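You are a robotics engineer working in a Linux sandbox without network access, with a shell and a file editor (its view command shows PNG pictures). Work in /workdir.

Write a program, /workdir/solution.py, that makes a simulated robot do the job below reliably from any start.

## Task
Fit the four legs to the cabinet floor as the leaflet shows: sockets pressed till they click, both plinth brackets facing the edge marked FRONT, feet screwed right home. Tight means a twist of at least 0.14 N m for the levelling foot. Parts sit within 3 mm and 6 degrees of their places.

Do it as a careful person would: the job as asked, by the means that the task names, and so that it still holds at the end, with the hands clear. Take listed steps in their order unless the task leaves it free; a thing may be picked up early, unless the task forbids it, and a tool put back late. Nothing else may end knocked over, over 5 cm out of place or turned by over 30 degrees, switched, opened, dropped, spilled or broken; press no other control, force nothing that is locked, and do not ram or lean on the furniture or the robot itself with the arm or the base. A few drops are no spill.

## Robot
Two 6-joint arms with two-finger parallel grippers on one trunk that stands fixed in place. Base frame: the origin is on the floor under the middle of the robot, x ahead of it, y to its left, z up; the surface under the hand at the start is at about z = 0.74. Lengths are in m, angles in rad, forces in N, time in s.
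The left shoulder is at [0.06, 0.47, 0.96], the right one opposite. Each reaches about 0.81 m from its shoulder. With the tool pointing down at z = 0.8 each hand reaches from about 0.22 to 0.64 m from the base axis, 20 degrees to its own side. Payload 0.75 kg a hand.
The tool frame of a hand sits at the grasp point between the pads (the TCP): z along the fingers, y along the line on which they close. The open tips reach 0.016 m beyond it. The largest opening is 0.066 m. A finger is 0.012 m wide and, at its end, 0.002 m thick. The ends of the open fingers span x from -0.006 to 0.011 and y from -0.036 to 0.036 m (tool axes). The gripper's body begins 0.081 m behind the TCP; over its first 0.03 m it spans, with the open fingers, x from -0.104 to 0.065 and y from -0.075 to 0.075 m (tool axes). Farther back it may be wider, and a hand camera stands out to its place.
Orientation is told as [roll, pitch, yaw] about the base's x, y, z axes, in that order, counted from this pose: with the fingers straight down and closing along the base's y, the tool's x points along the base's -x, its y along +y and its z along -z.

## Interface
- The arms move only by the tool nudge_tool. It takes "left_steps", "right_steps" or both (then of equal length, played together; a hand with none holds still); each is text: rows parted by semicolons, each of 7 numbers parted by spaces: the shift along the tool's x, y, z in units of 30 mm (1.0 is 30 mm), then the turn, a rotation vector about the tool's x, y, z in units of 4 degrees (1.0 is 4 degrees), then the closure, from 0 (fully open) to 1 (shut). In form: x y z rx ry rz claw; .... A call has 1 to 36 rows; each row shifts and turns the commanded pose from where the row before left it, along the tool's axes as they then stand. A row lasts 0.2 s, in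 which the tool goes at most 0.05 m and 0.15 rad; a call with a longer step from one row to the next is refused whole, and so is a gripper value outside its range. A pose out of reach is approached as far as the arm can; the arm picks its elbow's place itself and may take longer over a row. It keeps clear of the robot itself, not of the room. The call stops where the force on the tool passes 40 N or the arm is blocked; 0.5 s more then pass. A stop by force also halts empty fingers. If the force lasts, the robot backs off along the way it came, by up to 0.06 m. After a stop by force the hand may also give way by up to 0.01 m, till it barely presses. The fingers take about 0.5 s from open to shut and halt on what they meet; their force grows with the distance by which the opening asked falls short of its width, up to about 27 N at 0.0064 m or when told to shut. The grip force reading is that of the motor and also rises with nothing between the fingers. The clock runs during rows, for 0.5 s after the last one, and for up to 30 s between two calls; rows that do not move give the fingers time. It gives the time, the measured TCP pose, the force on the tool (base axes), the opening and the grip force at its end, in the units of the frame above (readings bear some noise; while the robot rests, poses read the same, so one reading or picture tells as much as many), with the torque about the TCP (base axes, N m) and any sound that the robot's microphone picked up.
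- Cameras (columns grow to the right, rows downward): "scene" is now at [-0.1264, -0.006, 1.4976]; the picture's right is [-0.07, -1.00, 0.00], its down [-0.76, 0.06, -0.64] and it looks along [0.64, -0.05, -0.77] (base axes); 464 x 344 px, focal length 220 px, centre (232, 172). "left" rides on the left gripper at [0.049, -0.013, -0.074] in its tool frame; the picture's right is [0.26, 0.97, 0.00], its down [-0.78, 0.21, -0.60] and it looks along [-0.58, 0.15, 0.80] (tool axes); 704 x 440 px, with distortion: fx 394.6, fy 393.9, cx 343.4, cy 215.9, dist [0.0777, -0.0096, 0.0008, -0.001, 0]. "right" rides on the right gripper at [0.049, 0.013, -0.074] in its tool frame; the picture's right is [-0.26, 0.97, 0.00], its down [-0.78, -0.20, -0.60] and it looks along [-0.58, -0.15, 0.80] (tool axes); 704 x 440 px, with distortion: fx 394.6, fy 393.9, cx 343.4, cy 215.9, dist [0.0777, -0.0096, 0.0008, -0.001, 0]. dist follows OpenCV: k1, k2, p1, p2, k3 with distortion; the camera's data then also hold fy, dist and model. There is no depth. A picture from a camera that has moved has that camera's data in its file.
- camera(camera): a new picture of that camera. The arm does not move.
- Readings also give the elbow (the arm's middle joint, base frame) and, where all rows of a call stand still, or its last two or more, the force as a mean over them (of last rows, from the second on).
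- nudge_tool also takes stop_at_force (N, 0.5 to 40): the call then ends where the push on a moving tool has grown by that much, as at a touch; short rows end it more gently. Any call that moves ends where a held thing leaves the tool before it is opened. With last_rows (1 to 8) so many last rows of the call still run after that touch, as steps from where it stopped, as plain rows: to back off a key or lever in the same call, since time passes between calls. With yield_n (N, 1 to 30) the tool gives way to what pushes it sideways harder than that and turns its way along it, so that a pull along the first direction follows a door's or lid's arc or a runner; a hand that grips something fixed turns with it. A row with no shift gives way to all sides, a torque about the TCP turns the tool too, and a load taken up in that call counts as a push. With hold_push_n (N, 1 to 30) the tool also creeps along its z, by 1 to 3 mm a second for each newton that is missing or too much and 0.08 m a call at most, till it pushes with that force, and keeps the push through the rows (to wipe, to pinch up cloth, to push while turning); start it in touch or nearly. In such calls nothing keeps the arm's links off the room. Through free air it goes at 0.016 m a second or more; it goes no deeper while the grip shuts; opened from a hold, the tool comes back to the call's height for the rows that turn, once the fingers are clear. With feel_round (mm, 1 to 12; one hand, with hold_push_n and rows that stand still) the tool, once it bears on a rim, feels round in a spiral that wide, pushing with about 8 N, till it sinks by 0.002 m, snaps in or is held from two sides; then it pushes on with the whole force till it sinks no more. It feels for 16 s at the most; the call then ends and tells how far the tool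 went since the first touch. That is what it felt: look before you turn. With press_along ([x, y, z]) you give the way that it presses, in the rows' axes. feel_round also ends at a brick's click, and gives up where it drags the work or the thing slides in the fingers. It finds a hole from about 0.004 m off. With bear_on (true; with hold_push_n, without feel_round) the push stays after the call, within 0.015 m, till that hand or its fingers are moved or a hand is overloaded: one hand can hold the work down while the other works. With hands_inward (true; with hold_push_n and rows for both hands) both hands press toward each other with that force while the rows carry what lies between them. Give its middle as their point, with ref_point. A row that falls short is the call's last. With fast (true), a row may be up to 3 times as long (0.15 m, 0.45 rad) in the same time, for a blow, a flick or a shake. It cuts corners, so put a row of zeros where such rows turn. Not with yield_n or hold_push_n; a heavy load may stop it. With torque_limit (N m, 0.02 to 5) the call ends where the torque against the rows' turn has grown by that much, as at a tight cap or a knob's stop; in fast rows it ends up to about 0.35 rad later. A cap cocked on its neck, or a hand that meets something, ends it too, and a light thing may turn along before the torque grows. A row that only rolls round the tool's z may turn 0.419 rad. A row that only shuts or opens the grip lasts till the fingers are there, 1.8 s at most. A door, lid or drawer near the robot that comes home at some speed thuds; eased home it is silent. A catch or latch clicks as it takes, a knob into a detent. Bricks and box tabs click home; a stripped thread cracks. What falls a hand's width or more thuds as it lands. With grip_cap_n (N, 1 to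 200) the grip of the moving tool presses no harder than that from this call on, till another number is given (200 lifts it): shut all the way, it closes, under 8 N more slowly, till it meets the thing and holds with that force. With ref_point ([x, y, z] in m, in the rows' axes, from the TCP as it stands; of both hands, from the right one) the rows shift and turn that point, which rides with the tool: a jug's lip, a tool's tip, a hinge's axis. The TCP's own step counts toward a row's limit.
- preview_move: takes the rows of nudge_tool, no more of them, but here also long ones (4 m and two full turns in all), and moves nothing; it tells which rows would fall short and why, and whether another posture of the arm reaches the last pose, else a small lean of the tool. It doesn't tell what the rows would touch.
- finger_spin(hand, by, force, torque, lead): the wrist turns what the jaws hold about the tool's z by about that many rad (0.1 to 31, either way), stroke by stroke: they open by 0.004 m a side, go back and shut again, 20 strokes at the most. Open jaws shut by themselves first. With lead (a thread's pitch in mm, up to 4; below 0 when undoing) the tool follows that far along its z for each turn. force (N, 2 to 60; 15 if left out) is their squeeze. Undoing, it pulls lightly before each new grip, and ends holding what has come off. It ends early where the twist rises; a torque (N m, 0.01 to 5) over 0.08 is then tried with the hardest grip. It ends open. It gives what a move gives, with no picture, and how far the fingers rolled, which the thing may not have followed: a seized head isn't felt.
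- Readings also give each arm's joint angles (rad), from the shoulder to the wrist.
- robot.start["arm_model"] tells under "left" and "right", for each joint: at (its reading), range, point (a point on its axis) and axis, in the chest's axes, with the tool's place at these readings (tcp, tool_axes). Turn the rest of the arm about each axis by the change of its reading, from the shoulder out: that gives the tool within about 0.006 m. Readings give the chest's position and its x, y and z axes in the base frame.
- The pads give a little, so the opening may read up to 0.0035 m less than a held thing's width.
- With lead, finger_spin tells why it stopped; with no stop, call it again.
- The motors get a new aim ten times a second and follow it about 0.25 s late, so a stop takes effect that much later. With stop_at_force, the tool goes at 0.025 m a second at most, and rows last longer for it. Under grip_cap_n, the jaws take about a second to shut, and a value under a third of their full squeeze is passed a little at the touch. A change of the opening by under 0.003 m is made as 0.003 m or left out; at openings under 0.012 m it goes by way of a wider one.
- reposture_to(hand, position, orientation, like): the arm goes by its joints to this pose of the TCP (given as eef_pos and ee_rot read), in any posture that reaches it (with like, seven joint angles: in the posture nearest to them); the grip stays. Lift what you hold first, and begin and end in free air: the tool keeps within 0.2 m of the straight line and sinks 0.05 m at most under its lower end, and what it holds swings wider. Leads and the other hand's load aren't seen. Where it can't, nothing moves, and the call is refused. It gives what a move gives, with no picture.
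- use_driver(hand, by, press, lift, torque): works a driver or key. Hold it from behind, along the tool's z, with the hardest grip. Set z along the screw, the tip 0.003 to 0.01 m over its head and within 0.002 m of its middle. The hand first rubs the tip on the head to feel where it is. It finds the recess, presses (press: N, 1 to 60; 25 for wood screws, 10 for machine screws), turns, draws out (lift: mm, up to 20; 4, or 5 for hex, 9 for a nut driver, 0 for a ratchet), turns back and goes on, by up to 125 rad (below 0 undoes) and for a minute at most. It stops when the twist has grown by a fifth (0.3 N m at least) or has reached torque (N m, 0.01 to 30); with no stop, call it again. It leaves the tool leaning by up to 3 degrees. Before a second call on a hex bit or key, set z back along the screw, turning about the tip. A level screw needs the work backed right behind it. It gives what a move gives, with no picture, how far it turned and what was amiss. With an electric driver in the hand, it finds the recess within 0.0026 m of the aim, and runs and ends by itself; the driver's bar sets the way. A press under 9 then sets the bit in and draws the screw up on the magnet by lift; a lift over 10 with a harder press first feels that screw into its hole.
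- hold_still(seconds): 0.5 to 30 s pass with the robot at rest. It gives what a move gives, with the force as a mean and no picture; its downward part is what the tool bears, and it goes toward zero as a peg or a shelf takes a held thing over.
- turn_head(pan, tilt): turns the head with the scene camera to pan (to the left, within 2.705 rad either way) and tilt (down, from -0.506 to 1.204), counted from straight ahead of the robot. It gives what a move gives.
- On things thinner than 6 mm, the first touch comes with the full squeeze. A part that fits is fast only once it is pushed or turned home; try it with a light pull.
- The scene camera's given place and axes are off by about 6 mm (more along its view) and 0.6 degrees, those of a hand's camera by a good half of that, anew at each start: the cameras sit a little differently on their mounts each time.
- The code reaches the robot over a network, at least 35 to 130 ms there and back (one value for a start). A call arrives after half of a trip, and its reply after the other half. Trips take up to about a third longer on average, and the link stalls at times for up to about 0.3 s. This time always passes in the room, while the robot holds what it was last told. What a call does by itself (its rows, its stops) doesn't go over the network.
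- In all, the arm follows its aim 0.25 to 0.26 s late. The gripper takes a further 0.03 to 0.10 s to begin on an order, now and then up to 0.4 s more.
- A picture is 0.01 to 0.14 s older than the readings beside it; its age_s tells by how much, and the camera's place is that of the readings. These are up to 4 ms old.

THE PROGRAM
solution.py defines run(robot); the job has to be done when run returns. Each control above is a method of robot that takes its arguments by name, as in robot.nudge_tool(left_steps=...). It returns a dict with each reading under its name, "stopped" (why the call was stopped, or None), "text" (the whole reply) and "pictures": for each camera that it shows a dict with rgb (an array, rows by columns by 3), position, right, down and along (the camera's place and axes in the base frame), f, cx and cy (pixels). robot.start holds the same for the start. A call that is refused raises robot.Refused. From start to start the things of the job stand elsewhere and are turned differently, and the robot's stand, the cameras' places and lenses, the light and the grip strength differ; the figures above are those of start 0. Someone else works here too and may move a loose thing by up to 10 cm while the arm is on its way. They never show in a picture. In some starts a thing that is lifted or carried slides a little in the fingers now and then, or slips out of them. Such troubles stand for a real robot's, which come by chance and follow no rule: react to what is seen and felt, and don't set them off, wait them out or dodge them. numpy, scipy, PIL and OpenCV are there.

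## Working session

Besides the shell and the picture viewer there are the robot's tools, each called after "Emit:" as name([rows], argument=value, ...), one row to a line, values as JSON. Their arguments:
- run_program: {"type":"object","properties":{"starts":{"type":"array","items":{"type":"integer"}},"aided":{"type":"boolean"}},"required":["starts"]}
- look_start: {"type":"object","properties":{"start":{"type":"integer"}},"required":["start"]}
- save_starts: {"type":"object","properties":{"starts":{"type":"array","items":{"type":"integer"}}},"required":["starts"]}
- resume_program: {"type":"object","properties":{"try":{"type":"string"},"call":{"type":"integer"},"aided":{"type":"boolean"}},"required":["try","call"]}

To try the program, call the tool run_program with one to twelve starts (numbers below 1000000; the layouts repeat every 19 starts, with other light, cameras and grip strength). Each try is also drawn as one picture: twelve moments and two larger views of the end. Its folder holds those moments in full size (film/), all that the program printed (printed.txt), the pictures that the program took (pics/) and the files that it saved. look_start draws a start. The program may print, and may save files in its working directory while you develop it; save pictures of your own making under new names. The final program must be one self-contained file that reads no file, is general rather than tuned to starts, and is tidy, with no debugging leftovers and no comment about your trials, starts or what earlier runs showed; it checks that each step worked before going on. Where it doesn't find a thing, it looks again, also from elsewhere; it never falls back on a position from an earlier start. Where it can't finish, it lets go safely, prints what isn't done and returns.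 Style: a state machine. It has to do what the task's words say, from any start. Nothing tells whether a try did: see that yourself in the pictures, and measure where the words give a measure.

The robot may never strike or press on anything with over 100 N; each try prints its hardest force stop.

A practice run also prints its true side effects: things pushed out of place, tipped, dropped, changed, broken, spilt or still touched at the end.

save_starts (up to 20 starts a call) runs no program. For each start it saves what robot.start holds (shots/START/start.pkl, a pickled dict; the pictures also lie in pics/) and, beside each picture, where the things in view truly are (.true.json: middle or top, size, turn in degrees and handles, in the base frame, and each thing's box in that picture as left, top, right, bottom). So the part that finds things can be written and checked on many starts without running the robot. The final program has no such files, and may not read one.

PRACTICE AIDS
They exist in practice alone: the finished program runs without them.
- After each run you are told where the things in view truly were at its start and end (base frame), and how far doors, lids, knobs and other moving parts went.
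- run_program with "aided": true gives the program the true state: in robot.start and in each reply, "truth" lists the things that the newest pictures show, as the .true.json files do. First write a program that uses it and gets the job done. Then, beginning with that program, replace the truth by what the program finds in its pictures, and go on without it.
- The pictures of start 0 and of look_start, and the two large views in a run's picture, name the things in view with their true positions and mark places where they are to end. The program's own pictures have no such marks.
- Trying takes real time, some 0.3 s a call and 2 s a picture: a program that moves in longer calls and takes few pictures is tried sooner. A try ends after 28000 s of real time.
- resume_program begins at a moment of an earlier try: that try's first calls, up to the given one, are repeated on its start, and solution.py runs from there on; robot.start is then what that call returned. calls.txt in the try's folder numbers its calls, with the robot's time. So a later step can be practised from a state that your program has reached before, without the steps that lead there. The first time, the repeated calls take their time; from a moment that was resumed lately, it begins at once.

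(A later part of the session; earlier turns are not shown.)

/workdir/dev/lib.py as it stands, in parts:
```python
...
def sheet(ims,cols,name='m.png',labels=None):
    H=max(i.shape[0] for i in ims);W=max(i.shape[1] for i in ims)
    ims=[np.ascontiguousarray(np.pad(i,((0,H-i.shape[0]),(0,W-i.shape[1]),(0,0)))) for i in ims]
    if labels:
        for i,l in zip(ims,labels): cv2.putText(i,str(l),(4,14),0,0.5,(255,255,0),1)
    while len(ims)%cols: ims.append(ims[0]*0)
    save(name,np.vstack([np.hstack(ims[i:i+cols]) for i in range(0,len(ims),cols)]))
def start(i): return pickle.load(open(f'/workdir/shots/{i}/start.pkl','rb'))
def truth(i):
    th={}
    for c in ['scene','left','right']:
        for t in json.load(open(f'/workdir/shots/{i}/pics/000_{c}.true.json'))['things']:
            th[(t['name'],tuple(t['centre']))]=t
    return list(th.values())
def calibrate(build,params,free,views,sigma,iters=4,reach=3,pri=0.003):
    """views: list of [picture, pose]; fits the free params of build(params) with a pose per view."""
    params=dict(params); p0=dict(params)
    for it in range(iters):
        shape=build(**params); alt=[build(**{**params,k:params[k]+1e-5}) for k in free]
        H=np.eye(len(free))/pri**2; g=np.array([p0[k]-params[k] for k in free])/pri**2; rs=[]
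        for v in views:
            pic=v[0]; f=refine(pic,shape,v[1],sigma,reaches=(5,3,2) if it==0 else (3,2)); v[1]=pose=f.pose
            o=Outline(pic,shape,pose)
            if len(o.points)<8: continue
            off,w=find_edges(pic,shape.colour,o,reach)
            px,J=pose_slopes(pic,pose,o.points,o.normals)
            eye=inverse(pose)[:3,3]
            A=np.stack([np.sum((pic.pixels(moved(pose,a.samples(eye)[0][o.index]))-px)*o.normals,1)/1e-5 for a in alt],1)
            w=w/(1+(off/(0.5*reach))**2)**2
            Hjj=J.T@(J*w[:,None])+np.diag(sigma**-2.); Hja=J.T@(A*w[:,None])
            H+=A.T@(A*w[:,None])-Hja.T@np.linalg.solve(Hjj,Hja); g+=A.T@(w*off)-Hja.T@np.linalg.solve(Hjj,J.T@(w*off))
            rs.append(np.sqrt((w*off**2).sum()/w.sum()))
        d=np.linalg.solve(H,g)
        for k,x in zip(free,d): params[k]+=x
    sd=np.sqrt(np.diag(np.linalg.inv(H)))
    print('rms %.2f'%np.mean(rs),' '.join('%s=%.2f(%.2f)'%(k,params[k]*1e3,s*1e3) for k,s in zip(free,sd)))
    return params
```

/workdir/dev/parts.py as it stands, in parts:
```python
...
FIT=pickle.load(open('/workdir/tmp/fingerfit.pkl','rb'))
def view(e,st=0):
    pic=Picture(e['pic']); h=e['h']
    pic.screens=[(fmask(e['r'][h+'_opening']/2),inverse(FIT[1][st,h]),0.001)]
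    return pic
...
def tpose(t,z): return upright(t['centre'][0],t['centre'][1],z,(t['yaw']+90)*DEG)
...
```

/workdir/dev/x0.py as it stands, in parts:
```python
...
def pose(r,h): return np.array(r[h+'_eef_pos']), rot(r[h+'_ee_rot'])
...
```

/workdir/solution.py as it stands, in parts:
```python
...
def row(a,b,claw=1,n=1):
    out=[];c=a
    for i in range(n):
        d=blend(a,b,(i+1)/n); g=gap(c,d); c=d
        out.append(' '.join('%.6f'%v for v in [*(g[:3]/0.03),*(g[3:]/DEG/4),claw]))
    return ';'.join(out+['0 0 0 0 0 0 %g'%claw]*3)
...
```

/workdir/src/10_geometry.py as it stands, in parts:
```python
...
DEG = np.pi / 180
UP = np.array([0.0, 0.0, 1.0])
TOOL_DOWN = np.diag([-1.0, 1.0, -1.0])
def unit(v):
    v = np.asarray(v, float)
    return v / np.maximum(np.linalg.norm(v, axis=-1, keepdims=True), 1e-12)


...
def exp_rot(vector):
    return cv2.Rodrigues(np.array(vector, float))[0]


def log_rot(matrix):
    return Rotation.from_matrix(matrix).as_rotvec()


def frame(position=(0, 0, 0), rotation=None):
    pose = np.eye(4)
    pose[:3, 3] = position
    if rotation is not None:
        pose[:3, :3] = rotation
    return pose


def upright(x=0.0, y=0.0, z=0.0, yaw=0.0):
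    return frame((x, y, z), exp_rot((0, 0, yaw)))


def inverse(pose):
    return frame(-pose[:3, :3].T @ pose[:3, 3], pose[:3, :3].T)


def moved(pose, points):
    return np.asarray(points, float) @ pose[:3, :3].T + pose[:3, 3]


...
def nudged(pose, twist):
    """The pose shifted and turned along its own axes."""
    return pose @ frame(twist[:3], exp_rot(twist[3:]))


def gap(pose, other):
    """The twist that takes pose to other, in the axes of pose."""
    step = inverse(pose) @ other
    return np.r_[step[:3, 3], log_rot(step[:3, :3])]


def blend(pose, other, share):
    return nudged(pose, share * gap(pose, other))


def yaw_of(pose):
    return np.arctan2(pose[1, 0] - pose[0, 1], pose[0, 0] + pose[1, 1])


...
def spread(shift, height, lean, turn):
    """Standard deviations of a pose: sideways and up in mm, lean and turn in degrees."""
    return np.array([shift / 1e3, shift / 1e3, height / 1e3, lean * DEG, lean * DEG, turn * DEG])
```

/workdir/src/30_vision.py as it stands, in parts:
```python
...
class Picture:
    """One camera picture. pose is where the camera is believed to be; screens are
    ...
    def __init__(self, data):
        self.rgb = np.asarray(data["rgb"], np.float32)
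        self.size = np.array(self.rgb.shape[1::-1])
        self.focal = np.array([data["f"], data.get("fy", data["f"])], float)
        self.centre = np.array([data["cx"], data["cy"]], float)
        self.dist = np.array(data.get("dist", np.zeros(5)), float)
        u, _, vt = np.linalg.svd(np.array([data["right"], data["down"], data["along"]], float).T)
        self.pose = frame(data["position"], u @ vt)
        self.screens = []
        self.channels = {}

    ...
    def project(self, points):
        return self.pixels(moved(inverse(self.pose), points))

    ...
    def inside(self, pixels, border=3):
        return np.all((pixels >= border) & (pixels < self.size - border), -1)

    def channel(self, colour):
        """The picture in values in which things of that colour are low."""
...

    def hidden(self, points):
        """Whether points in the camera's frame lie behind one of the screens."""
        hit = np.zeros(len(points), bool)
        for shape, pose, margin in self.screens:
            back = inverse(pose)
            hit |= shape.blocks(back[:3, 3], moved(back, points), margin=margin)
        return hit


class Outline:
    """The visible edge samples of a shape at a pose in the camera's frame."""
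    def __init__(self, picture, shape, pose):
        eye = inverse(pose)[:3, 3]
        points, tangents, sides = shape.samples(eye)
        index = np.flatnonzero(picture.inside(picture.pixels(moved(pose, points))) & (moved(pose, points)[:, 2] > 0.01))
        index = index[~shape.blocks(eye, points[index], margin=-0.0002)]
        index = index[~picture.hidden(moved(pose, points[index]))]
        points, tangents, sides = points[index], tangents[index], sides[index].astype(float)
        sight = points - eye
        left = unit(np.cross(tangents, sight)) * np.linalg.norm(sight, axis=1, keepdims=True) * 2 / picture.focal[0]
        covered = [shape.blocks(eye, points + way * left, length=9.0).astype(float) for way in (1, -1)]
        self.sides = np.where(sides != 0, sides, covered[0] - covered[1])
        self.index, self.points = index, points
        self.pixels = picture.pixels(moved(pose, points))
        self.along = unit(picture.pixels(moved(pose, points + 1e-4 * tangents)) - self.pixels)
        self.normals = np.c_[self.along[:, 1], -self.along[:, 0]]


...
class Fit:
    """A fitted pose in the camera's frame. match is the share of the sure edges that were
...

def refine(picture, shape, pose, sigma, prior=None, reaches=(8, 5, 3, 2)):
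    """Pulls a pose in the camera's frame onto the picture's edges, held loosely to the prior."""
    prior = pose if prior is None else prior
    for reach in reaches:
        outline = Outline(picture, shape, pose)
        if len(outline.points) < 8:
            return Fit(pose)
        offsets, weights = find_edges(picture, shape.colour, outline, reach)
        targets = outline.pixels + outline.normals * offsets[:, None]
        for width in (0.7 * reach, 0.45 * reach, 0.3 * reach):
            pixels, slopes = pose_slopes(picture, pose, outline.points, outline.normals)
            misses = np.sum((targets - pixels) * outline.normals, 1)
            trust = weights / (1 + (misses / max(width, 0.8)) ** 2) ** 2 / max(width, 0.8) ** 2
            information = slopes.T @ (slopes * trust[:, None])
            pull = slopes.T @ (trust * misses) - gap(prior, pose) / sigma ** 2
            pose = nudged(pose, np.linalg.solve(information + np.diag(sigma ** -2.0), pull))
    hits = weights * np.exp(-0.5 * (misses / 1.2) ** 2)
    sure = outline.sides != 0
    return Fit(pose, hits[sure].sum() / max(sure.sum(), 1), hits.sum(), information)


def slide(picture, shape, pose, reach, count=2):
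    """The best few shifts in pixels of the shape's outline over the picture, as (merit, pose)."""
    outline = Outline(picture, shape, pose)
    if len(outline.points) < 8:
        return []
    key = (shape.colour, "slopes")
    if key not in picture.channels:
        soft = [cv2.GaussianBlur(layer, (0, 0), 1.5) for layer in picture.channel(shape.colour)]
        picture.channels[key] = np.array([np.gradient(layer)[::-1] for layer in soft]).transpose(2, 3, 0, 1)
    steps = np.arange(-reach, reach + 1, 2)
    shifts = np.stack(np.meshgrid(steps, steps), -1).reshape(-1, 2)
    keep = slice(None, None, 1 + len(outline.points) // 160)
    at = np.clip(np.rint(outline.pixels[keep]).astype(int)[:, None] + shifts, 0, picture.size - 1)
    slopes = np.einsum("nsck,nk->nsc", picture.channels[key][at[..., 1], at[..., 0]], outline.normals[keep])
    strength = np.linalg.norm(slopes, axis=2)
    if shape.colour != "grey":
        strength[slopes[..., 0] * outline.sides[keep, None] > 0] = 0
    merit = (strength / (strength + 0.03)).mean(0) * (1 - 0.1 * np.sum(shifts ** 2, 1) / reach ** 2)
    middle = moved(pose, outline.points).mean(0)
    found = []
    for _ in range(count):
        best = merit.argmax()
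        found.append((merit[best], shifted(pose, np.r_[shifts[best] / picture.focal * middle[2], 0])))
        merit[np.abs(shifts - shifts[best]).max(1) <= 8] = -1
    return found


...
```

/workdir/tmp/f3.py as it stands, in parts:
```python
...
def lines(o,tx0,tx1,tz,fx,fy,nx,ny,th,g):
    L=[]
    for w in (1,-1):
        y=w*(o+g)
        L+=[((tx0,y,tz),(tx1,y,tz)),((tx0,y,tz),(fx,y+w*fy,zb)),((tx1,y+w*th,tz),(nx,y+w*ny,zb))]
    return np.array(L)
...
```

```bash
cd /workdir; cat > src/22_models.py <<'E'
# Every part's frame has its origin on the leg's axis, in the face that it rests on when fitted.
# The floor's frame lies in the middle of its top, with x pointing away from the FRONT edge.
FLOOR_HALF = (0.140, 0.182)
FLOOR_THICK = 0.018
LABEL_X, LABEL_HALF = (-0.134, -0.0895), 0.0597
LEG_X, LEG_Y = 0.085, 0.135
PEG_X, PEG_Y, PEG_LENGTH = 0.026, 0.016, 0.011
SOCKET_TOP = 0.030
TENON_LENGTH, FLANGE_TOP, TUBE_TOP = 0.024, 0.010, 0.0616
STEM_LENGTH, DISC_TOP = 0.0277, 0.014
BRACKET_TOP = 0.015
CORNERS = [(1, 1), (1, -1), (-1, 1), (-1, -1)]


def ring_points(radius, angles):
    return np.c_[radius * np.cos(angles), radius * np.sin(angles)]


def floor_shape():
    shape = Shape("white")
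    shape.rectangle((-FLOOR_HALF[0], FLOOR_HALF[0]), (-FLOOR_HALF[1], FLOOR_HALF[1]), 0, (40, 50), 1)
    shape.rectangle(LABEL_X, (-LABEL_HALF, LABEL_HALF), 0, (8, 20), -1)
    for a, b in CORNERS:
        for c, d in CORNERS:
            shape.arc(0.0047, 0, 12, (a * LEG_X + c * PEG_X, b * LEG_Y + d * PEG_Y), side=-1)
    return shape


def socket_shape():
    shape = Shape("black")
    boss, mouth, pocket, plate, chamfer = 0.0201, 0.014, 0.01243, 0.005, 0.0015
    shape.box((-0.038, 0.038), (-0.028, 0.028), (0.0003, plate - 0.0003), (24, 18, 0))
    shape.box((-boss, boss), (-boss, boss), (plate, SOCKET_TOP), (16, 16, 8), solid=False)
    wall = [(boss, plate), (boss, SOCKET_TOP), (mouth, SOCKET_TOP), (pocket, SOCKET_TOP - chamfer), (pocket, plate)]
    for quarter in range(4):
        shape.hull(moved(upright(yaw=quarter * np.pi / 2), [(x, w * x, z) for x, z in wall for w in (1, -1)]))
    shape.prism([(a * boss, b * boss) for a, b in CORNERS], (plate, SOCKET_TOP - 2 * chamfer))
    shape.rectangle((-mouth, mouth), (-mouth, mouth), SOCKET_TOP, (10, 10))
    shape.rectangle((-pocket, pocket), (-pocket, pocket), SOCKET_TOP - chamfer, (10, 10), 1)
    return shape


def tube_shape():
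    shape = Shape("black")
    shape.box((-0.012, 0.012), (-0.012, 0.012), (0.001 - TENON_LENGTH, 0), (8, 8, 8))
    shape.cylinder(0.020, (0, FLANGE_TOP - 0.0005), (48, 3))
    shape.cylinder(0.016, (FLANGE_TOP, TUBE_TOP - 0.0007), (48, 24), solid=False)
    shape.prism(ring_points(0.016, np.arange(32) * np.pi / 16), (FLANGE_TOP, TUBE_TOP - 0.0018))
    for eighth in range(8):
        angles = (eighth + np.linspace(0, 1, 5)) * np.pi / 4
        shape.hull([(x, y, TUBE_TOP - drop) for radius, drop in ((0.016, 0.0025), (0.016, 0.0007), (0.0153, 0))
                    for x, y in ring_points(radius, angles)])
    shape.arc(0.013, TUBE_TOP, 36)
    shape.arc(0.0114, TUBE_TOP - 0.00155, 48, side=1)
    return shape


def foot_shape():
    shape = Shape("grey")
    shape.cylinder(0.026, (0.0015, DISC_TOP - 0.0015), (60, 4))
    shape.cylinder(0.0245, (0, DISC_TOP), (60, 0))
    shape.cylinder(0.0097, (0.001 - STEM_LENGTH, 0), (16, 10), rims=(0,))
    return shape


def bracket_shape():
    shape = Shape("orange")
    inner, outer, neck, gap_angle = 0.0165, 0.021, 0.0076, 46 * DEG
    back, face, half = -0.028, -0.0324, 0.0238
    neck_angle, heights = np.arcsin(neck / outer), (0, BRACKET_TOP)
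    for z in heights:
        shape.arc(inner, z, 36, span=(gap_angle, 2 * np.pi - gap_angle))
        shape.arc(outer, z, 18, span=(gap_angle, np.pi - neck_angle))
        shape.arc(outer, z, 18, span=(np.pi + neck_angle, 2 * np.pi - gap_angle))
        for y in (neck, -neck):
            shape.line((-outer, y, z), (back, y, z), 3)
    cuts = np.linspace(gap_angle, 2 * np.pi - gap_angle, 13)
    for a, b in zip(cuts, cuts[1:]):
        shape.prism(np.vstack([ring_points(outer, np.linspace(a, b, 4)), ring_points(inner + 0.0003, [a, b])]), heights)
    for radius in (inner, outer):
        for x, y in ring_points(radius, [gap_angle, -gap_angle]):
            shape.line((x, y, 0), (x, y, BRACKET_TOP), 5)
    shape.prism([(x, y) for x in (back, -inner - 0.001) for y in (-neck, neck)], heights)
    shape.box((face, back), (-half, half), heights, (1, 18, 5))
    return shape


def finger_shape(opening):
    """Both fingers in the tool's frame: their sharp outer edges, and their bulk as far back as the camera sees."""
    shape = Shape("black")
    for w in (1, -1):
        tip = np.array([(x, w * (opening / 2 + y), 0.016) for x in (-0.0014, 0.0083) for y in (0, 0.0021)])
        root = np.array([(x, w * (opening / 2 + y), -0.035) for x in (-0.0196, 0.0187) for y in (0.005, 0.0239)])
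        shape.hull(np.vstack([tip, tip + 1.6 * (root - tip)]))
        shape.line(tip[0], tip[2], 8)
        shape.line(tip[0], root[0], 30)
        shape.line(tip[3], root[3], 30)
    return shape

E
python3 - <<'E'
import re
p='/workdir/src/20_shapes.py'; s=open(p).read()
s=s.replace('''    def box(self, xs, ys, zs, counts):
        self.prism([(x, y) for x in xs for y in ys], zs)
''','''    def box(self, xs, ys, zs, counts, solid=True):
        if solid:
            self.prism([(x, y) for x in xs for y in ys], zs)
''')
s=s.replace('''    def cylinder(self, radius, zs, counts, centre=(0, 0), rims=(0, 1)):
        a = np.arange(32) * np.pi / 16
        self.prism(np.c_[centre[0] + radius * np.cos(a), centre[1] + radius * np.sin(a)], zs)
''','''    def cylinder(self, radius, zs, counts, centre=(0, 0), rims=(0, 1), solid=True):
        if solid:
            self.prism(ring_points(radius, np.arange(32) * np.pi / 16) + centre, zs)
''')
open(p,'w').write(s)
p='/workdir/src/30_vision.py'; s=open(p).read()
s=s[:s.index('def slide(')]
s=s.replace('''    def hidden(self, points):''','''    def edge_maps(self, colour):
        """Half-size maps of how near an edge of each direction is: sixteen directions in
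        which the colour begins, then eight for edges of either sign."""
        if (colour, "edges") not in self.channels:
            small = [cv2.resize(layer, None, fx=0.5, fy=0.5, interpolation=cv2.INTER_AREA) for layer in self.channel(colour)]
            slopes = np.array([[cv2.Sobel(layer, -1, dx, 1 - dx) / 8 for dx in (1, 0)] for layer in small])
            total = np.sum(slopes ** 2, (0, 1)) + 1e-9
            maps = np.empty((24,) + total.shape, np.float32)
            for k in range(8):
                across = np.float32(np.cos(k * np.pi / 8)) * slopes[:, 0] + np.float32(np.sin(k * np.pi / 8)) * slopes[:, 1]
                power = np.sum(across ** 2, 0)
                strength = np.maximum(np.sqrt(power) * (power / total) ** 4 - 0.008, 0)
                strength /= strength + 0.04
                for index, part in ((k, across[0] < 0), (k + 8, across[0] >= 0)):
                    widened = cv2.dilate(strength * part, np.ones((3, 3), np.uint8))
                    maps[index] = 0.7 * cv2.GaussianBlur(widened, (0, 0), 1.0) + 0.3 * strength * part
                maps[k + 16] = np.maximum(maps[k], maps[k + 8])
            self.channels[colour, "edges"] = maps
        return self.channels[colour, "edges"]

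    def hidden(self, points):''')
s=s.replace("self.index, self.points = index, points","self.index, self.points, self.tangents = index, points, tangents")
s+='''def merits(picture, colour, outline, poses, covered=None):
    """How well the outline lies on the picture's edges at each of many poses in the camera's frame."""
    keep = slice(None, None, 1 + len(outline.points) // 110)
    sides = outline.sides[keep] * (colour != "grey")
    turns = poses[:, :3, :3].transpose(0, 2, 1).astype(np.float32)
    points = outline.points[keep].astype(np.float32) @ turns + poses[:, None, :3, 3].astype(np.float32)
    tangents = outline.tangents[keep].astype(np.float32) @ turns
    along = tangents[..., :2] - points[..., :2] * (tangents[..., 2:] / points[..., 2:])
    direction = np.rint(np.arctan2(-along[..., 0], along[..., 1]) * (8 / np.pi)).astype(int)
    layer = np.where(sides == 0, 16 + direction % 8, (direction + 8 * (sides < 0)) % 16)
    pixels = picture.pixels(points)
    x, y = np.clip(np.rint(pixels / 2 - 0.25).astype(int), 0, picture.size // 2 - 1).transpose(2, 0, 1)
    seen = picture.inside(pixels) if covered is None else picture.inside(pixels) & ~covered[y, x]
    return np.where(seen, picture.edge_maps(colour)[layer, y, x], 0.15).mean(1)


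def twisted(pose, twists):
    """The poses that many twists lead to."""
    steps = np.tile(np.eye(4), (len(twists), 1, 1))
    steps[:, :3, :3] = Rotation.from_rotvec(twists[:, 3:]).as_matrix()
    steps[:, :3, 3] = twists[:, :3]
    return pose @ steps


def locate(picture, shape, pose, sigma, pivot=(0, 0, 0), count=2000, tries=3):
    """Searches round a pose in the camera's frame, as far as sigma suggests, and refines the
    likeliest finds. The turns are taken about the pivot, a point in the shape's frame."""
    outline = Outline(picture, shape, pose)
    if len(outline.points) < 8:
        return Fit(pose)
    random = np.random.default_rng(0)
    there, back = frame(pivot), frame(-np.array(pivot, float))

    def rate(twists):
        rating = merits(picture, shape.colour, outline, twisted(pose @ there, twists * sigma) @ back)
        return rating * (1 - 0.006 * np.sum(twists ** 2, 1))

    twists = random.normal(size=(count, 6))
    twists = twists[np.argsort(-rate(twists))[:12]]
    for width in (0.3, 0.15, 0.07):
        near = twists[:, None] + random.normal(size=(12, 40, 6)) * width * (np.arange(40) > 0)[:, None]
        rating = rate(near.reshape(-1, 6)).reshape(12, 40)
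        twists = near[np.arange(12), rating.argmax(1)]
    starts = [pose] + list(twisted(pose @ there, twists[np.argsort(-rating.max(1))[:tries]] * sigma) @ back)
    fits = [refine(picture, shape, start, sigma, pose, reaches=(6, 4, 3, 2)) for start in starts]
    return max(fits, key=lambda fit: fit.support * (1 + fit.match))

'''
open(p,'w').write(s)
E
cat > tmp/t3.py <<'E'
import sys; sys.path.insert(0,'dev')
from parts import *
L=pickle.load(open('runs/005_start0/log.pkl','rb'))
rng=np.random.default_rng(1)
def trial(name,pic,S,ref,sig,pivot=(0,0,0),n=8,**k):
    ref=locate(pic,S,ref,sig,pivot,count=8000,tries=8); E=[];t=time.time()
    for i in range(n):
        p=nudged(ref.pose@frame(pivot),rng.normal(size=6)*sig)@frame(-np.array(pivot,float))
        f=locate(pic,S,p,sig,pivot,**k); e=gap(ref.pose,f.pose); E.append(np.linalg.norm(e[:3])*1e3)
    print(name,'match %.2f sup %.0f'%(ref.match,ref.support),np.round(E,1),'%.2fs'%((time.time()-t)/n))
    return ref
M=FIT[1][0,'right']; T=tube_shape()
g=np.array([0.003,0.0007,0.003,1*DEG,4*DEG,0.5*DEG])
for i in (15,17,22,23): trial('tube%d'%i,view(L[i]),T,inverse(M)@frame((0.002,0,0.045),TOOL_DOWN),g,(0,0,0.04))
for i in (28,30,33): trial('foot%d'%i,view(L[i]),foot_shape(),inverse(M)@frame((0.0,0,0.012),TOOL_DOWN),g)
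M=FIT[1][0,'left']
for i in (6,7,8): trial('sock%d'%i,view(L[i]),socket_shape(),inverse(M)@frame((0.0,0,0.014),TOOL_DOWN),g*[1,1,1,1,1,3])
E=[]
for i in range(19):
    st=start(i)
    for h in ('left','right'):
        pic=Picture(st['pictures'][h]); m=inverse(FIT[2][h]); t=time.time()
        f=locate(pic,finger_shape(0.066),m,spread(3.5,4,0.2,0.2)); e=gap(inverse(FIT[1][i,h]),f.pose); E.append(np.r_[e[:3]*1e3,e[3:]/DEG,f.match,time.time()-t])
E=np.array(E); print(E.mean(0),E.std(0),np.abs(E).max(0),E.min(0)[6])
E
python3 tmp/t3.py
```

```text
tube15 match 0.69 sup 168 [0.  0.  0.  0.  0.  0.1 0.  0. ] 0.12s
tube17 match 0.80 sup 186 [0.  0.  0.  0.1 0.1 0.1 0.  0.1] 0.11s
tube22 match 0.78 sup 185 [0.  0.1 0.  0.  0.3 0.  0.  0.1] 0.12s
tube23 match 0.76 sup 180 [0.1 0.  0.  0.1 0.  0.  0.1 0. ] 0.12s
foot28 match 0.81 sup 118 [0.1 0.  0.1 0.  0.  0.4 0.1 0. ] 0.08s
foot30 match 0.77 sup 116 [0.3 0.1 0.  0.1 0.  0.1 0.1 0.1] 0.08s
foot33 match 0.76 sup 105 [0.7 0.  0.  0.7 0.5 0.5 0.6 0.6] 0.08s
sock6 match 0.87 sup 162 [0. 0. 0. 0. 0. 0. 0. 0.] 0.09s
sock7 match 0.83 sup 148 [0.  0.  0.1 0.  0.1 0.  0.  0. ] 0.10s
sock8 match 0.87 sup 180 [0. 0. 0. 0. 0. 0. 0. 0.] 0.10s
[-0.0752 -0.0006  0.152  -0.0068 -0.0111 -0.0032  0.9294  0.0768] [0.0165 0.0255 0.0445 0.0307 0.0312 0.0234 0.0474 0.0044] [0.1241 0.0396 0.3135 0.0993 0.095  0.0715 0.995  0.086 ] 0.8152984922917312
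```

```bash
cd /workdir; cat > src/40_arm.py <<'E'
# ----------------------------------------------------------------------------
# One arm: its true pose, and moves that allow for its sag and friction
# ----------------------------------------------------------------------------

JOINTS = [0, 1, 3, 4, 5, 6]
FULL_OPENING = 0.066
SAG = np.array([0, -21, -6, 0, 0, 0]) / 1e3
PLAY = np.array([5, 15, 7, 3.5, 5, 5.5]) / 1e3
# Joint offsets, tool twist, give of four joints under gravity, and the shoulder's twist.
ERROR_SIGMA = np.r_[np.array([1.5, 1, 1, 3.5, 2.5, 3]) * DEG, spread(0.7, 1.5, 0.2, 0.2),
                    [0.02, 0.03, 0.03, 0.04], spread(1.5, 1.5, 0.3, 0.3)]
LEFT_CAMERA = frame((0.0487, -0.0128, -0.0737), exp_rot(np.array([-31.19, -23.96, 72.42]) * DEG))
RIGHT_CAMERA = np.diag([1.0, -1, 1, 1]) @ LEFT_CAMERA @ np.diag([-1.0, 1, 1, 1])


class Arm:
    """Poses are those of the true tool unless they are called readings. slack is how far
    each motor's aim is taken to lie from its joint, within the play that friction leaves."""

    def __init__(self, robot, side):
        self.robot, self.side = robot, side
        self.sign = 1 if side == "left" else -1
        model, chest = robot.start["arm_model"][side], np.array(robot.start["chest position"])
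        self.zero = np.array(model["at"])[JOINTS]
        self.limits = np.array(model["range"])[JOINTS].T
        self.pivots = np.array(model["point"])[JOINTS] + chest
        self.axes = unit(np.array(model["axis"])[JOINTS])
        self.tip = frame(model["tcp"] + chest, nearest_rotation(np.array(model["tool_axes"]).T))
        self.shoulder = self.pivots[1]
        self.span = np.linalg.norm(np.diff(self.pivots[[1, 2, 4]], axis=0), axis=1).sum()
        self.hand_length = np.linalg.norm(self.tip[:3, 3] - self.pivots[4])
        self.drawn_mount = self.mount = LEFT_CAMERA if side == "left" else RIGHT_CAMERA
        self.errors = np.zeros(len(ERROR_SIGMA))
        self.slack = np.zeros(6)
        self.claw = 0.0
        self.read(robot.start)

    def chain(self, angles):
        """The tool's pose, and each joint's pivot and axis, at these angles."""
        pose, pivots, axes = np.eye(4), np.empty((6, 3)), np.empty((6, 3))
        for j in range(6):
            pivots[j], axes[j] = moved(pose, self.pivots[j]), pose[:3, :3] @ self.axes[j]
            turn = exp_rot(self.axes[j] * (angles[j] - self.zero[j]))
            pose = pose @ frame(self.pivots[j] - turn @ self.pivots[j], turn)
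        return pose @ self.tip, pivots, axes

    def levers(self, angles):
        """How gravity bears on the second to fifth joint."""
        pose, pivots, axes = self.chain(angles)
        weights = np.array([(pivots[2] + pivots[4]) / 2, pivots[4], pose[:3, 3], pose[:3, 3]])
        return np.sum(np.cross(weights - pivots[1:5], -UP) * axes[1:5], 1)

    def true_chain(self, angles):
        offsets = self.errors[:6] + np.r_[0, self.levers(angles) * self.errors[12:16], 0]
        pose, pivots, axes = self.chain(angles + offsets)
        stand = nudged(frame(self.shoulder), self.errors[16:]) @ frame(-self.shoulder)
        return stand @ nudged(pose, self.errors[6:12]), moved(stand, pivots), axes @ stand[:3, :3].T

    def error_slopes(self, angles):
        """The tool's pose, and how it shifts and turns in the base's axes with each error."""
        pose, pivots, axes = self.true_chain(angles)
        joints = screws(axes, pivots, pose[:3, 3])
        stand = np.c_[np.eye(6)[:, :3], screws(np.eye(3), self.shoulder, pose[:3, 3])]
        return pose, np.c_[joints, np.kron(np.eye(2), pose[:3, :3]), joints[:, 1:5] * self.levers(angles), stand]

    def solve(self, target, angles, chain):
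        """The joint angles near the given ones that bring the chain closest to the target."""
        for _ in range(40):
            pose, pivots, axes = chain(angles)
            miss = np.r_[target[:3, 3] - pose[:3, 3], log_rot(target[:3, :3] @ pose[:3, :3].T)]
            if np.abs(miss).max() < 2e-5:
                break
            slopes = screws(axes, pivots, pose[:3, 3])
            step = np.linalg.solve(slopes.T @ slopes + 2e-5 * np.eye(6), slopes.T @ miss)
            angles = np.clip(angles + step * min(1, 0.3 / np.abs(step).max()), *self.limits)
        return angles

    def stretch(self, pose):
        """The share of the arm's full span that a pose needs."""
        return np.linalg.norm(pose[:3, 3] - self.hand_length * pose[:3, 2] - self.shoulder) / self.span

    def read(self, reply):
        side = self.side
        turn = Rotation.from_euler("xyz", reply[side + "_ee_rot"]).as_matrix() @ TOOL_DOWN
        angles = np.array(reply[side + "_joint angles"])[JOINTS]
        self.angles = self.solve(frame(reply[side + "_eef_pos"], turn), angles, self.chain)
        self.opening = reply[side + "_opening"]
        self.force = np.array(reply[side + "_wrist_force"])
        self.reply = reply
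        return reply

    @property
    def pose(self):
        return self.true_chain(self.angles)[0]

    def move(self, *targets, speed=0.2, rest=0, **options):
        """Takes the tool through the targets in straight lines."""
        angles, slack, pose = self.angles, self.slack, self.pose
        aim = self.chain(angles + SAG + slack)[0]
        rows = []
        for target in targets:
            way = gap(pose, target)
            count = int(max(np.linalg.norm(way[:3]) / (0.2 * speed), np.linalg.norm(way[3:]) / (0.6 * speed))) + 1
            for k in range(count):
                goal = self.solve(blend(pose, target, (k + 1) / count), angles, self.true_chain)
                slack = np.clip(slack + 8 * (goal - angles), np.minimum(slack, -0.85 * PLAY), np.maximum(slack, 0.85 * PLAY))
                angles, last, aim = goal, aim, self.chain(goal + SAG + slack)[0]
                rows += split(last, aim)
            pose = target
        rows += [np.zeros(6)] * rest
        for first in range(0, len(rows), 36):
            if self.send(rows[first:first + 36], **options)["stopped"]:
                break
        self.slack = np.clip(slack + angles - self.angles, -PLAY, PLAY)
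        return self.reply

    def send(self, rows, **options):
        text = "; ".join(" ".join("%.5f" % value for value in (*row[:3] / 0.03, *row[3:] / (4 * DEG), self.claw)) for row in rows)
        return self.read(self.robot.nudge_tool(**{self.side + "_steps": text}, **options))

    def miss(self, target, point=(0, 0, 0)):
        """How far a point of the tool is from its target, with a degree counted as a millimetre."""
        pose = self.pose
        return max(np.linalg.norm((moved(pose, point) - moved(target, point)) * (1, 1, 0.5)),
                   np.linalg.norm(gap(pose, target)[3:]) / DEG / 1e3)

    def settle(self, target, within, point=(0, 0, 0), tries=5):
        for _ in range(tries):
            if self.miss(target, point) < within:
                return True
            self.move(target, rest=1)
        return self.miss(target, point) < within

    def grip(self, opening, **options):
        self.claw = float(np.clip(1 - opening / FULL_OPENING, 0, 1))
        return self.send([np.zeros(6)] * 2, **options)

    def look(self):
        return self.picture(self.robot.camera(camera=self.side)["pictures"][self.side])

    def picture(self, data):
        picture = Picture(data)
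        self.angles = self.solve(picture.pose @ inverse(self.drawn_mount), self.angles, self.chain)
        picture.pose = self.pose @ self.mount
        picture.screens = [(finger_shape(self.opening), inverse(self.mount), 0.0007)]
        return picture

    def find_mount(self, data):
        """Learns where the camera sits on the hand from the fingers' edges in one of its pictures."""
        fit = locate(Picture(data), finger_shape(self.opening), inverse(self.drawn_mount), spread(3.5, 4, 0.2, 0.2), count=5000)
        if fit.match > 0.6:
            self.mount = inverse(fit.pose)
        return fit.match > 0.6


def screws(axes, pivots, point):
    """Columns of the shift and turn at a point for unit turns about the axes."""
    return np.vstack([np.cross(axes, point - pivots).T, axes.T])


def split(pose, other):
    """The way between two poses as rows that the robot accepts."""
    way = gap(pose, other)
    count = int(max(np.linalg.norm(way[:3]) / 0.049, np.linalg.norm(way[3:]) / 0.147)) + 1
    stops = [blend(pose, other, k / count) for k in range(count + 1)]
    return [gap(a, b) for a, b in zip(stops, stops[1:])]

E
cat > src/45_survey.py <<'E'
# ----------------------------------------------------------------------------
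# Calibration of both arms on the cabinet floor, whose place is tracked with them
# ----------------------------------------------------------------------------

class Survey:
    """Least squares over all sightings of the floor. Each time that the floor may have
    moved it gets a new place (x, y, yaw), tied loosely to the one before."""

    def __init__(self, arms, place, top):
        self.arms, self.top, self.first = arms, top, np.array(place, float)
        self.places, self.ties = [self.first.copy()], [np.array([0.015, 0.015, 3 * DEG])]
        self.lift = 0.0
        self.sightings = []
        self.update()

    @property
    def floor(self):
        return self.floor_at(len(self.places) - 1)

    def floor_at(self, era):
        x, y, yaw = self.places[era]
        return upright(x, y, self.top + self.lift, yaw)

    def loosen(self, shift, turn, expected=None):
        """Allows for the floor having moved by about so many mm and degrees."""
        if not self.sightings or self.sightings[-1][2] == len(self.places) - 1:
            self.places.append(self.places[-1].copy())
            self.ties.append(np.zeros(3))
        self.ties[-1] = np.hypot(self.ties[-1], [shift / 1e3, shift / 1e3, turn * DEG])
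        self.update(rounds=1)
        if expected is not None:
            self.places[-1] = np.array([*expected[:2, 3], yaw_of(expected)])

    def slopes(self, arm, angles, era):
        """The floor's expected pose in the camera's frame, and its twist for each unknown."""
        tool, rates = arm.error_slopes(angles)
        floor = self.floor_at(era)
        size, first = len(ERROR_SIGMA), self.arms.index(arm) * len(ERROR_SIGMA)
        table = np.zeros((6, 2 * size + 1 + 3 * len(self.places)))
        table[:3, first:first + size] = -rates[:3] - np.cross(rates[3:].T, floor[:3, 3] - tool[:3, 3]).T
        table[3:, first:first + size] = -rates[3:]
        table[2, 2 * size] = 1
        table[[0, 1, 5], 2 * size + 1 + 3 * era + np.arange(3)] = 1
        return inverse(tool @ arm.mount) @ floor, np.kron(np.eye(2), floor[:3, :3].T) @ table

    def expect(self, arm):
        """The floor's pose in the arm's camera's frame, and the covariance of its twist."""
        pose, table = self.slopes(arm, arm.angles, len(self.places) - 1)
        return pose, table @ self.covariance @ table.T

    def add(self, arm, fit):
        at_tool = transport(inverse(fit.pose) @ inverse(arm.mount))
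        noise = at_tool @ np.diag(spread(0.5, 0.5, 0.12, 0.12) ** 2) @ at_tool.T
        weight = np.linalg.inv(np.linalg.inv(fit.information + np.eye(6)) + noise)
        self.sightings.append((arm, arm.angles, len(self.places) - 1, fit.pose, weight))
        self.update(rounds=4 if len(self.sightings) < 12 else 2)

    def update(self, rounds=1):
        size = len(ERROR_SIGMA)
        for turn in range(rounds):
            state = np.r_[self.arms[0].errors, self.arms[1].errors, self.lift, np.ravel(self.places)]
            prior = np.eye(len(state))
            prior[2 * size + 4:, 2 * size + 1:-3] -= np.eye(len(state) - 2 * size - 4)
            sigma = np.r_[ERROR_SIGMA, ERROR_SIGMA, 0.01, np.ravel(self.ties)]
            centre = np.zeros(len(state))
            centre[2 * size + 1:2 * size + 4] = self.first
            normal = prior.T @ (prior / sigma[:, None] ** 2)
            pull = prior.T @ ((centre - prior @ state) / sigma ** 2)
            for index, (arm, angles, era, seen, weight) in enumerate(self.sightings):
                pose, table = self.slopes(arm, angles, era)
                miss = gap(pose, seen)
                fresh = turn < rounds - 1 and index == len(self.sightings) - 1
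                trust = 1.0 if fresh else 1 / (1 + miss @ weight @ miss / 15)
                normal += trust * table.T @ weight @ table
                pull += trust * table.T @ weight @ miss
            self.covariance = np.linalg.inv(normal)
            state += self.covariance @ pull
            self.arms[0].errors, self.arms[1].errors = state[:size], state[size:2 * size]
            self.lift, self.places = state[2 * size], list(state[2 * size + 1:].reshape(-1, 3))

E
python3 - <<'E'
p='/workdir/src/10_geometry.py'; s=open(p).read()
s=s.replace('''def frame(position''','''def nearest_rotation(matrix):
    u, _, vt = np.linalg.svd(matrix)
    return u @ vt


def frame(position''')
s=s.replace('''def blend(''','''def transport(pose):
    """The matrix that turns a twist in the axes of a pose into one in the axes it is given in."""
    turn = pose[:3, :3]
    return np.block([[turn, np.cross(pose[:3, 3], turn.T).T], [np.zeros((3, 3)), turn]])


def blend(''')
open(p,'w').write(s)
p='/workdir/src/30_vision.py'; s=open(p).read()
s=s.replace('''        u, _, vt = np.linalg.svd(np.array([data["right"], data["down"], data["along"]], float).T)
        self.pose = frame(data["position"], u @ vt)
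''','''        self.pose = frame(data["position"], nearest_rotation(np.array([data["right"], data["down"], data["along"]]).T))
''')
# covariance-based priors
s=s.replace('''def refine(picture, shape, pose, sigma, prior=None, reaches=(8, 5, 3, 2)):
    """Pulls a pose in the camera's frame onto the picture's edges, held loosely to the prior."""
    prior = pose if prior is None else prior
''','''def refine(picture, shape, pose, doubt, prior=None, reaches=(6, 4, 3, 2)):
    """Pulls a pose in the camera's frame onto the picture's edges. It is held to the prior
    pose as far as doubt, the covariance of its twist, demands."""
    prior = pose if prior is None else prior
    stiffness = np.linalg.inv(doubt)
''')
s=s.replace("- gap(prior, pose) / sigma ** 2","- stiffness @ gap(prior, pose)").replace("information + np.diag(sigma ** -2.0)","information + stiffness")
s=s[:s.index('def locate(')]+'''def locate(picture, shape, pose, doubt, count=2000, tries=3):
    """Searches round a pose in the camera's frame, as far as the doubt in it suggests,
    and refines the likeliest finds."""
    outline = Outline(picture, shape, pose)
    if len(outline.points) < 8:
        return Fit(pose)
    random, root = np.random.default_rng(0), np.linalg.cholesky(doubt)

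    def rate(draws):
        return merits(picture, shape.colour, outline, twisted(pose, draws @ root.T)) * (1 - 0.006 * np.sum(draws ** 2, 1))

    draws = random.normal(size=(count, 6))
    draws = draws[np.argsort(-rate(draws))[:12]]
    for width in (0.3, 0.15, 0.07):
        near = draws[:, None] + random.normal(size=(12, 40, 6)) * width * (np.arange(40) > 0)[:, None]
        rating = rate(near.reshape(-1, 6)).reshape(12, 40)
        draws = near[np.arange(12), rating.argmax(1)]
    starts = [pose] + list(twisted(pose, draws[np.argsort(-rating.max(1))[:tries]] @ root.T))
    return max((refine(picture, shape, start, doubt, pose) for start in starts), key=lambda fit: fit.support * (1 + fit.match))

'''
open(p,'w').write(s)
p='/workdir/src/10_geometry.py'; s=open(p).read()
s+='''
def doubt_of(sigma, pivot=(0, 0, 0)):
    """The covariance of a twist whose parts are independent about a pivot."""
    carry = transport(frame(pivot))
    return carry @ np.diag(np.square(sigma)) @ carry.T

'''
open(p,'w').write(s)
p='/workdir/src/40_arm.py'; s=open(p).read()
s=s.replace('''        fit = locate(Picture(data), finger_shape(self.opening), inverse(self.drawn_mount), spread(3.5, 4, 0.2, 0.2), count=5000)''','''        doubt = doubt_of(spread(3.5, 4, 0.2, 0.2))
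        fit = locate(Picture(data), finger_shape(self.opening), inverse(self.drawn_mount), doubt, count=5000)''')
open(p,'w').write(s)
p='/workdir/dev/lib.py'; s=open(p).read()
s=s.replace("f=refine(pic,shape,v[1],sigma,","f=refine(pic,shape,v[1],doubt_of(sigma),")
open(p,'w').write(s)
E
cat > tmp/cal.py <<'E'
import sys; sys.path.insert(0,'dev')
from parts import *
class R: pass
FL=floor_shape()
print(gap(RIGHT_CAMERA,FIT[2]['right'])*1e3,gap(LEFT_CAMERA,FIT[2]['left'])*1e3)
for si in (1,5,10):
    r=R(); r.start=start(si); arms=[Arm(r,'left'),Arm(r,'right')]
    for a in arms: a.find_mount(r.start['pictures'][a.side])
    b=[t for t in truth(si) if t['name']=='cabinet floor'][0]; W=tpose(b,0.758)
    S=Survey(arms,(W[0,3]+0.01,W[1,3]-0.008,yaw_of(W)+0.02),0.758)
    L=pickle.load(open(f'runs/007_start{si}/log.pkl','rb')); t0=time.time(); E=[]
    for n,e in enumerate(L):
        a=arms[e['h']=='right']; a.read(e['r']); pic=a.picture(e['pic'])
        p,c=S.expect(a); f=locate(pic,FL,p,2*c+doubt_of(spread(1,1,0.3,0.3)),count=6000 if np.trace(c[:3,:3])>1e-4 else 500)
        m=inverse(a.mount)
        d=gap(inverse(p)@m,inverse(f.pose)@m)*np.r_[[1e3]*3,[1/DEG]*3]; E.append(d)
        k=sum(1 for s in S.sightings if s[0] is a)
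        if k<8 and si==5 or f.match<0.7: print(n,e['h'],'%.2f %3.0f'%(f.match,f.support),d.round(2))
        if f.match>0.7 and f.support>40: S.add(a,f)
    print(si,len(L),'t',time.time()-t0,'med',np.median(np.abs(E),0),'p90',np.percentile(np.abs(E),90,0),gap(W,S.floor)*np.r_[[1e3]*3,[1/DEG]*3])
    for a in arms: print((a.errors/ERROR_SIGMA).round(1))
E
python3 tmp/cal.py
```

```text
[-0.3589  0.1082 -0.1484  0.1564  1.3352  0.1602] [-0.407  -0.1481  0.1732 -0.0264 -0.2367 -0.0274]
1 60 t 6.571937799453735 med [0.223  0.31   0.4671 0.0519 0.0745 0.0819] p90 [1.1622 1.843  1.0421 0.1745 0.2749 0.2481] [ 0.2413 -6.3094  1.2837  0.      0.     -0.0736]
[-0.3 -0.5 -0.   0.8 -0.6  0.4 -0.  -0.4 -0.7  0.5 -0.3 -0.  -0.4  0.9 -0.1  1.1  0.   0.6  0.3 -0.5  1.2  0.1]
[-0.1 -0.4  0.2 -0.2  0.2 -1.1 -0.4  0.1 -0.   0.4  0.2 -0.1 -0.1  0.5 -0.3  0.9  0.  -0.6 -0.3 -1.  -0.  -0. ]
0 left 0.97 188 [ -2.05 -12.04  -0.03   2.64   4.09  -1.77]
1 right 0.91 197 [-2.05 -6.91  3.82  2.57 -1.95 -2.62]
2 left 0.98 309 [-2.    0.23 -4.77  0.73 -0.35 -0.2 ]
3 left 0.99 203 [-0.89 -1.54 -0.68 -0.16  0.32  0.04]
4 left 0.98 118 [-2.13  0.43 -0.74 -0.03  0.01 -0.22]
5 left 0.97 124 [ 0.82  1.85  1.14 -0.11 -0.03 -0.27]
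6 left 0.95 185 [-0.01 -0.79  1.57  0.08  0.03 -0.21]
7 left 0.97 323 [-0.23  0.05  1.49  0.02 -0.05 -0.19]
8 left 0.95 253 [-0.23 -1.16  0.27  0.07  0.13 -0.13]
31 right 0.92 284 [ 2.18 -1.64  2.5   0.86  0.8   0.11]
32 right 0.96 234 [ 0.24  2.46 -4.29 -0.06  0.03 -0.33]
33 right 0.96 162 [-0.23 -2.08 -0.97 -0.04 -0.28  0.22]
34 right 0.97 110 [ 0.29 -0.79 -0.89 -0.05 -0.25  0.31]
35 right 0.92 161 [ 0.56 -0.1  -1.1   0.   -0.13  0.03]
36 right 0.91 245 [-0.41  0.72  0.24 -0.01  0.07  0.31]
37 right 0.93 181 [ 0.39  0.16 -0.54 -0.07 -0.03  0.39]
5 60 t 6.711061954498291 med [0.2683 0.3487 0.3706 0.042  0.0459 0.1076] p90 [1.9672 1.875  1.5784 0.2067 0.313  0.3171] [-0.0818 -4.8478  0.5553  0.      0.      0.1442]
[-1.   0.1 -0.2  1.4 -0.1 -0.1 -0.5  0.3 -0.5 -0.1  0.1  0.  -0.2  0.9 -0.2  0.9  0.1 -0.3  0.2 -0.2 -0.5  0.2]
[ 0.5  0.  -0.1 -0.9  0.2 -0.3 -0.5  0.4 -0.3 -0.3 -0.2 -0.  -0.1  0.6 -0.3  1.1 -0.1  0.3 -0.2 -1.1 -0.4  0.1]
10 60 t 6.563746929168701 med [0.2044 0.1942 0.2565 0.0519 0.0385 0.0258] p90 [0.6778 0.7123 0.933  0.1723 0.1933 0.0754] [-4.098  -4.2916  0.0622  0.      0.     -0.287 ]
[ 0.1 -0.3  0.1  0.4 -0.6 -0.1 -0.4  0.4 -0.3  0.3 -0.1  0.  -0.3  0.4 -0.   0.4 -0.   1.2  0.2 -0.1  1.  -0. ]
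[-1.1  0.1 -0.   0.9  1.   1.1 -0.2  0.1  0.1  0.1  0.2  0.1 -0.2  0.3  0.2  0.1  0.1 -1.3 -0.2  0.4 -0.3 -0.2]
```

```bash
cd /workdir; cat > tmp/lay.py <<'E'
import sys; sys.path.insert(0,'dev')
from parts import *
ims=[]
for i in range(19):
    T=truth(i); b=[t for t in T if t['name']=='cabinet floor'][0]; W=tpose(b,0.758); Wi=inverse(W)
    f=lambda n:[(moved(Wi,t['centre'])[:2]*1e3).round().astype(int).tolist() for t in T if t['name']==n]
    r=[t for t in T if t['name']=='leg rack'][0]
    print(i,b['centre'][:2],b['yaw']+90,'S',f('leg socket'),'B',f('plinth bracket'),'R',f('leg rack'),r['yaw']-b['yaw'])
    pic=Picture(start(i)['pictures']['scene'])
    xs=np.arange(0.95,0.15,-0.003); ys=np.arange(0.6,-0.6,-0.003)
    G=np.stack(np.meshgrid(xs,ys,[0.74],indexing='ij'),-1)[:,:,0]
    im=cv2.remap(pic.rgb,pic.project(G).astype(np.float32),None,cv2.INTER_LINEAR); im=(255*(im/255)**0.7).astype(np.uint8)
    for x in (0.25,0.3,0.35): im[int((0.95-x)/0.003),::6]=(0,255,255)
    ims.append(im)
sheet(ims,4,labels=range(19))
print({t['name'] for i in range(19) for t in truth(i)})
E
python3 tmp/lay.py
```

```text
0 [0.504, -0.067] 3.0 S [[-88, 278], [-91, 414], [37, 275], [26, 418]] B [[143, 288], [235, 355]] R [[6, -333]] 19.0
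1 [0.549, 0.004] -10.0 S [[-137, 232], [-209, 345], [-30, 272], [-69, 389]] B [[71, 290], [76, 402]] R [[94, -329]] 14.0
2 [0.566, -0.025] -3.0 S [[-139, 263], [-145, 413], [-25, 303], [-47, 423]] B [[112, 266], [107, 391]] R [[3, -316]] -9.0
3 [0.55, -0.008] 15.0 S [[-46, 307], [10, 432], [94, 250], [116, 349]] B [[207, 244], [244, 330]] R [[-68, -313]] -16.0
4 [0.565, 0.008] -10.0 S [[-156, 228], [-210, 348], [-30, 271], [-64, 386]] B [[70, 279], [73, 377]] R [[2, -321]] 12.0
5 [0.545, -0.039] 3.0 S [[-172, 249], [-178, 373], [-9, 253], [-41, 378]] B [[80, 242], [139, 337]] R [[-45, -309]] -5.0
6 [0.581, -0.011] -5.0 S [[-169, 256], [-202, 349], [-59, 276], [-52, 396]] B [[65, 256], [62, 415]] R [[30, -348]] -16.0
7 [0.537, -0.022] -8.0 S [[-130, 246], [-157, 369], [-17, 258], [-55, 357]] B [[164, 310], [87, 328]] R [[31, -322]] -1.0
8 [0.486, -0.068] 10.0 S [[-52, 287], [-27, 399], [77, 250], [76, 364]] B [[166, 248], [292, 300]] R [[-2, -336]] -17.0
9 [0.572, 0.023] -2.0 S [[-140, 250], [-155, 347], [-32, 235], [-34, 361]] B [[126, 260], [147, 360]] R [[-28, -294]] 6.0
10 [0.56, -0.017] 9.0 S [[-75, 291], [-51, 379], [36, 251], [60, 405]] B [[170, 240], [248, 334]] R [[-45, -348]] -13.0
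11 [0.553, 0.003] -10.0 S [[-184, 244], [-198, 339], [-35, 252], [-52, 372]] B [[82, 288], [86, 371]] R [[26, -349]] 8.0Traceback (most recent call last):
  File "/workdir/tmp/lay.py", line 7, in <module>
    r=[t for t in T if t['name']=='leg rack'][0]
      ~~~~~~~~~~~~~~~~~~~~~~~~~~~~~~~~~~~~~~~^^^
IndexError: list index out of range
```

View /workdir/tmp/m.png

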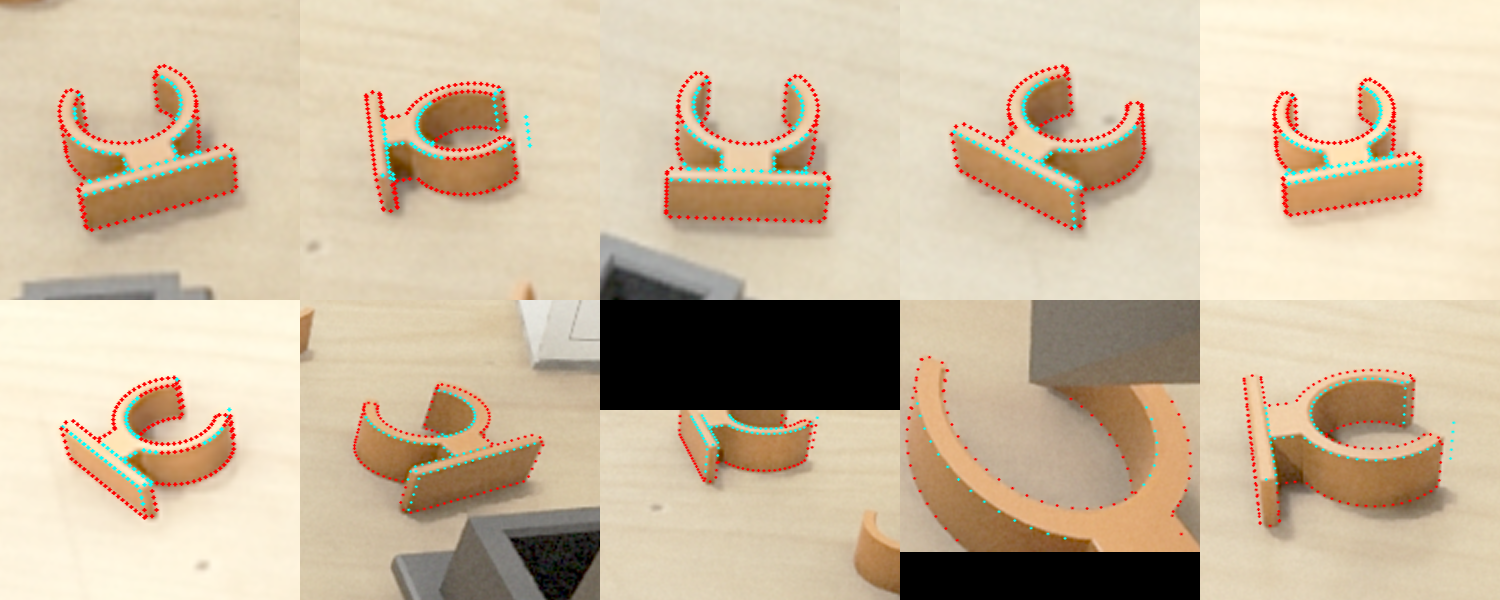

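```bash
cd /workdir; sed -i "s/r=\[t for t in T if t\['name'\]=='leg rack'\]\[0\]/r=[t for t in T if t['name'] in ('leg rack','leg tube')][0]/; s/0.003/0.0035/g; s/np.arange(0.95,0.15/np.arange(0.95,0.18/; s/sheet(ims,4/sheet(ims,5/" tmp/lay.py; python3 tmp/lay.py | tail -8
```

```text
12 [0.416, -0.03] 1.0 S [[-55, 302], [-92, 401], [68, 274], [17, 392]] B [[285, 199], [297, 328]] R [] -4.0
13 [0.521, -0.013] 6.0 S [[-88, 273], [-56, 387], [56, 254], [74, 371]] B [[151, 237], [182, 314]] R [[-5, -314]] -4.0
14 [0.549, -0.006] 2.0 S [[-129, 271], [-120, 368], [-19, 266], [-13, 360]] B [[105, 273], [158, 399]] R [[-5, -363]] -6.0
15 [0.523, -0.035] -1.0 S [[-106, 256], [-124, 380], [15, 262], [3, 442]] B [[137, 262], [104, 392]] R [[89, -311]] 12.0
16 [0.563, -0.007] 12.0 S [[-72, 284], [-43, 406], [53, 259], [61, 389]] B [[148, 231], [200, 317]] R [[-55, -354]] -6.0
17 [0.549, -0.035] -2.0 S [[-99, 254], [-107, 367], [17, 263], [7, 371]] B [[152, 317], [108, 443]] R [] -7.0
18 [0.544, -0.004] -11.0 S [[-168, 251], [-160, 338], [-32, 273], [-65, 396]] B [[123, 291], [28, 431]] R [] 23.0
{'leg tube', 'leg rack', 'levelling foot', 'cabinet floor', 'leg socket', 'plinth bracket'}
```

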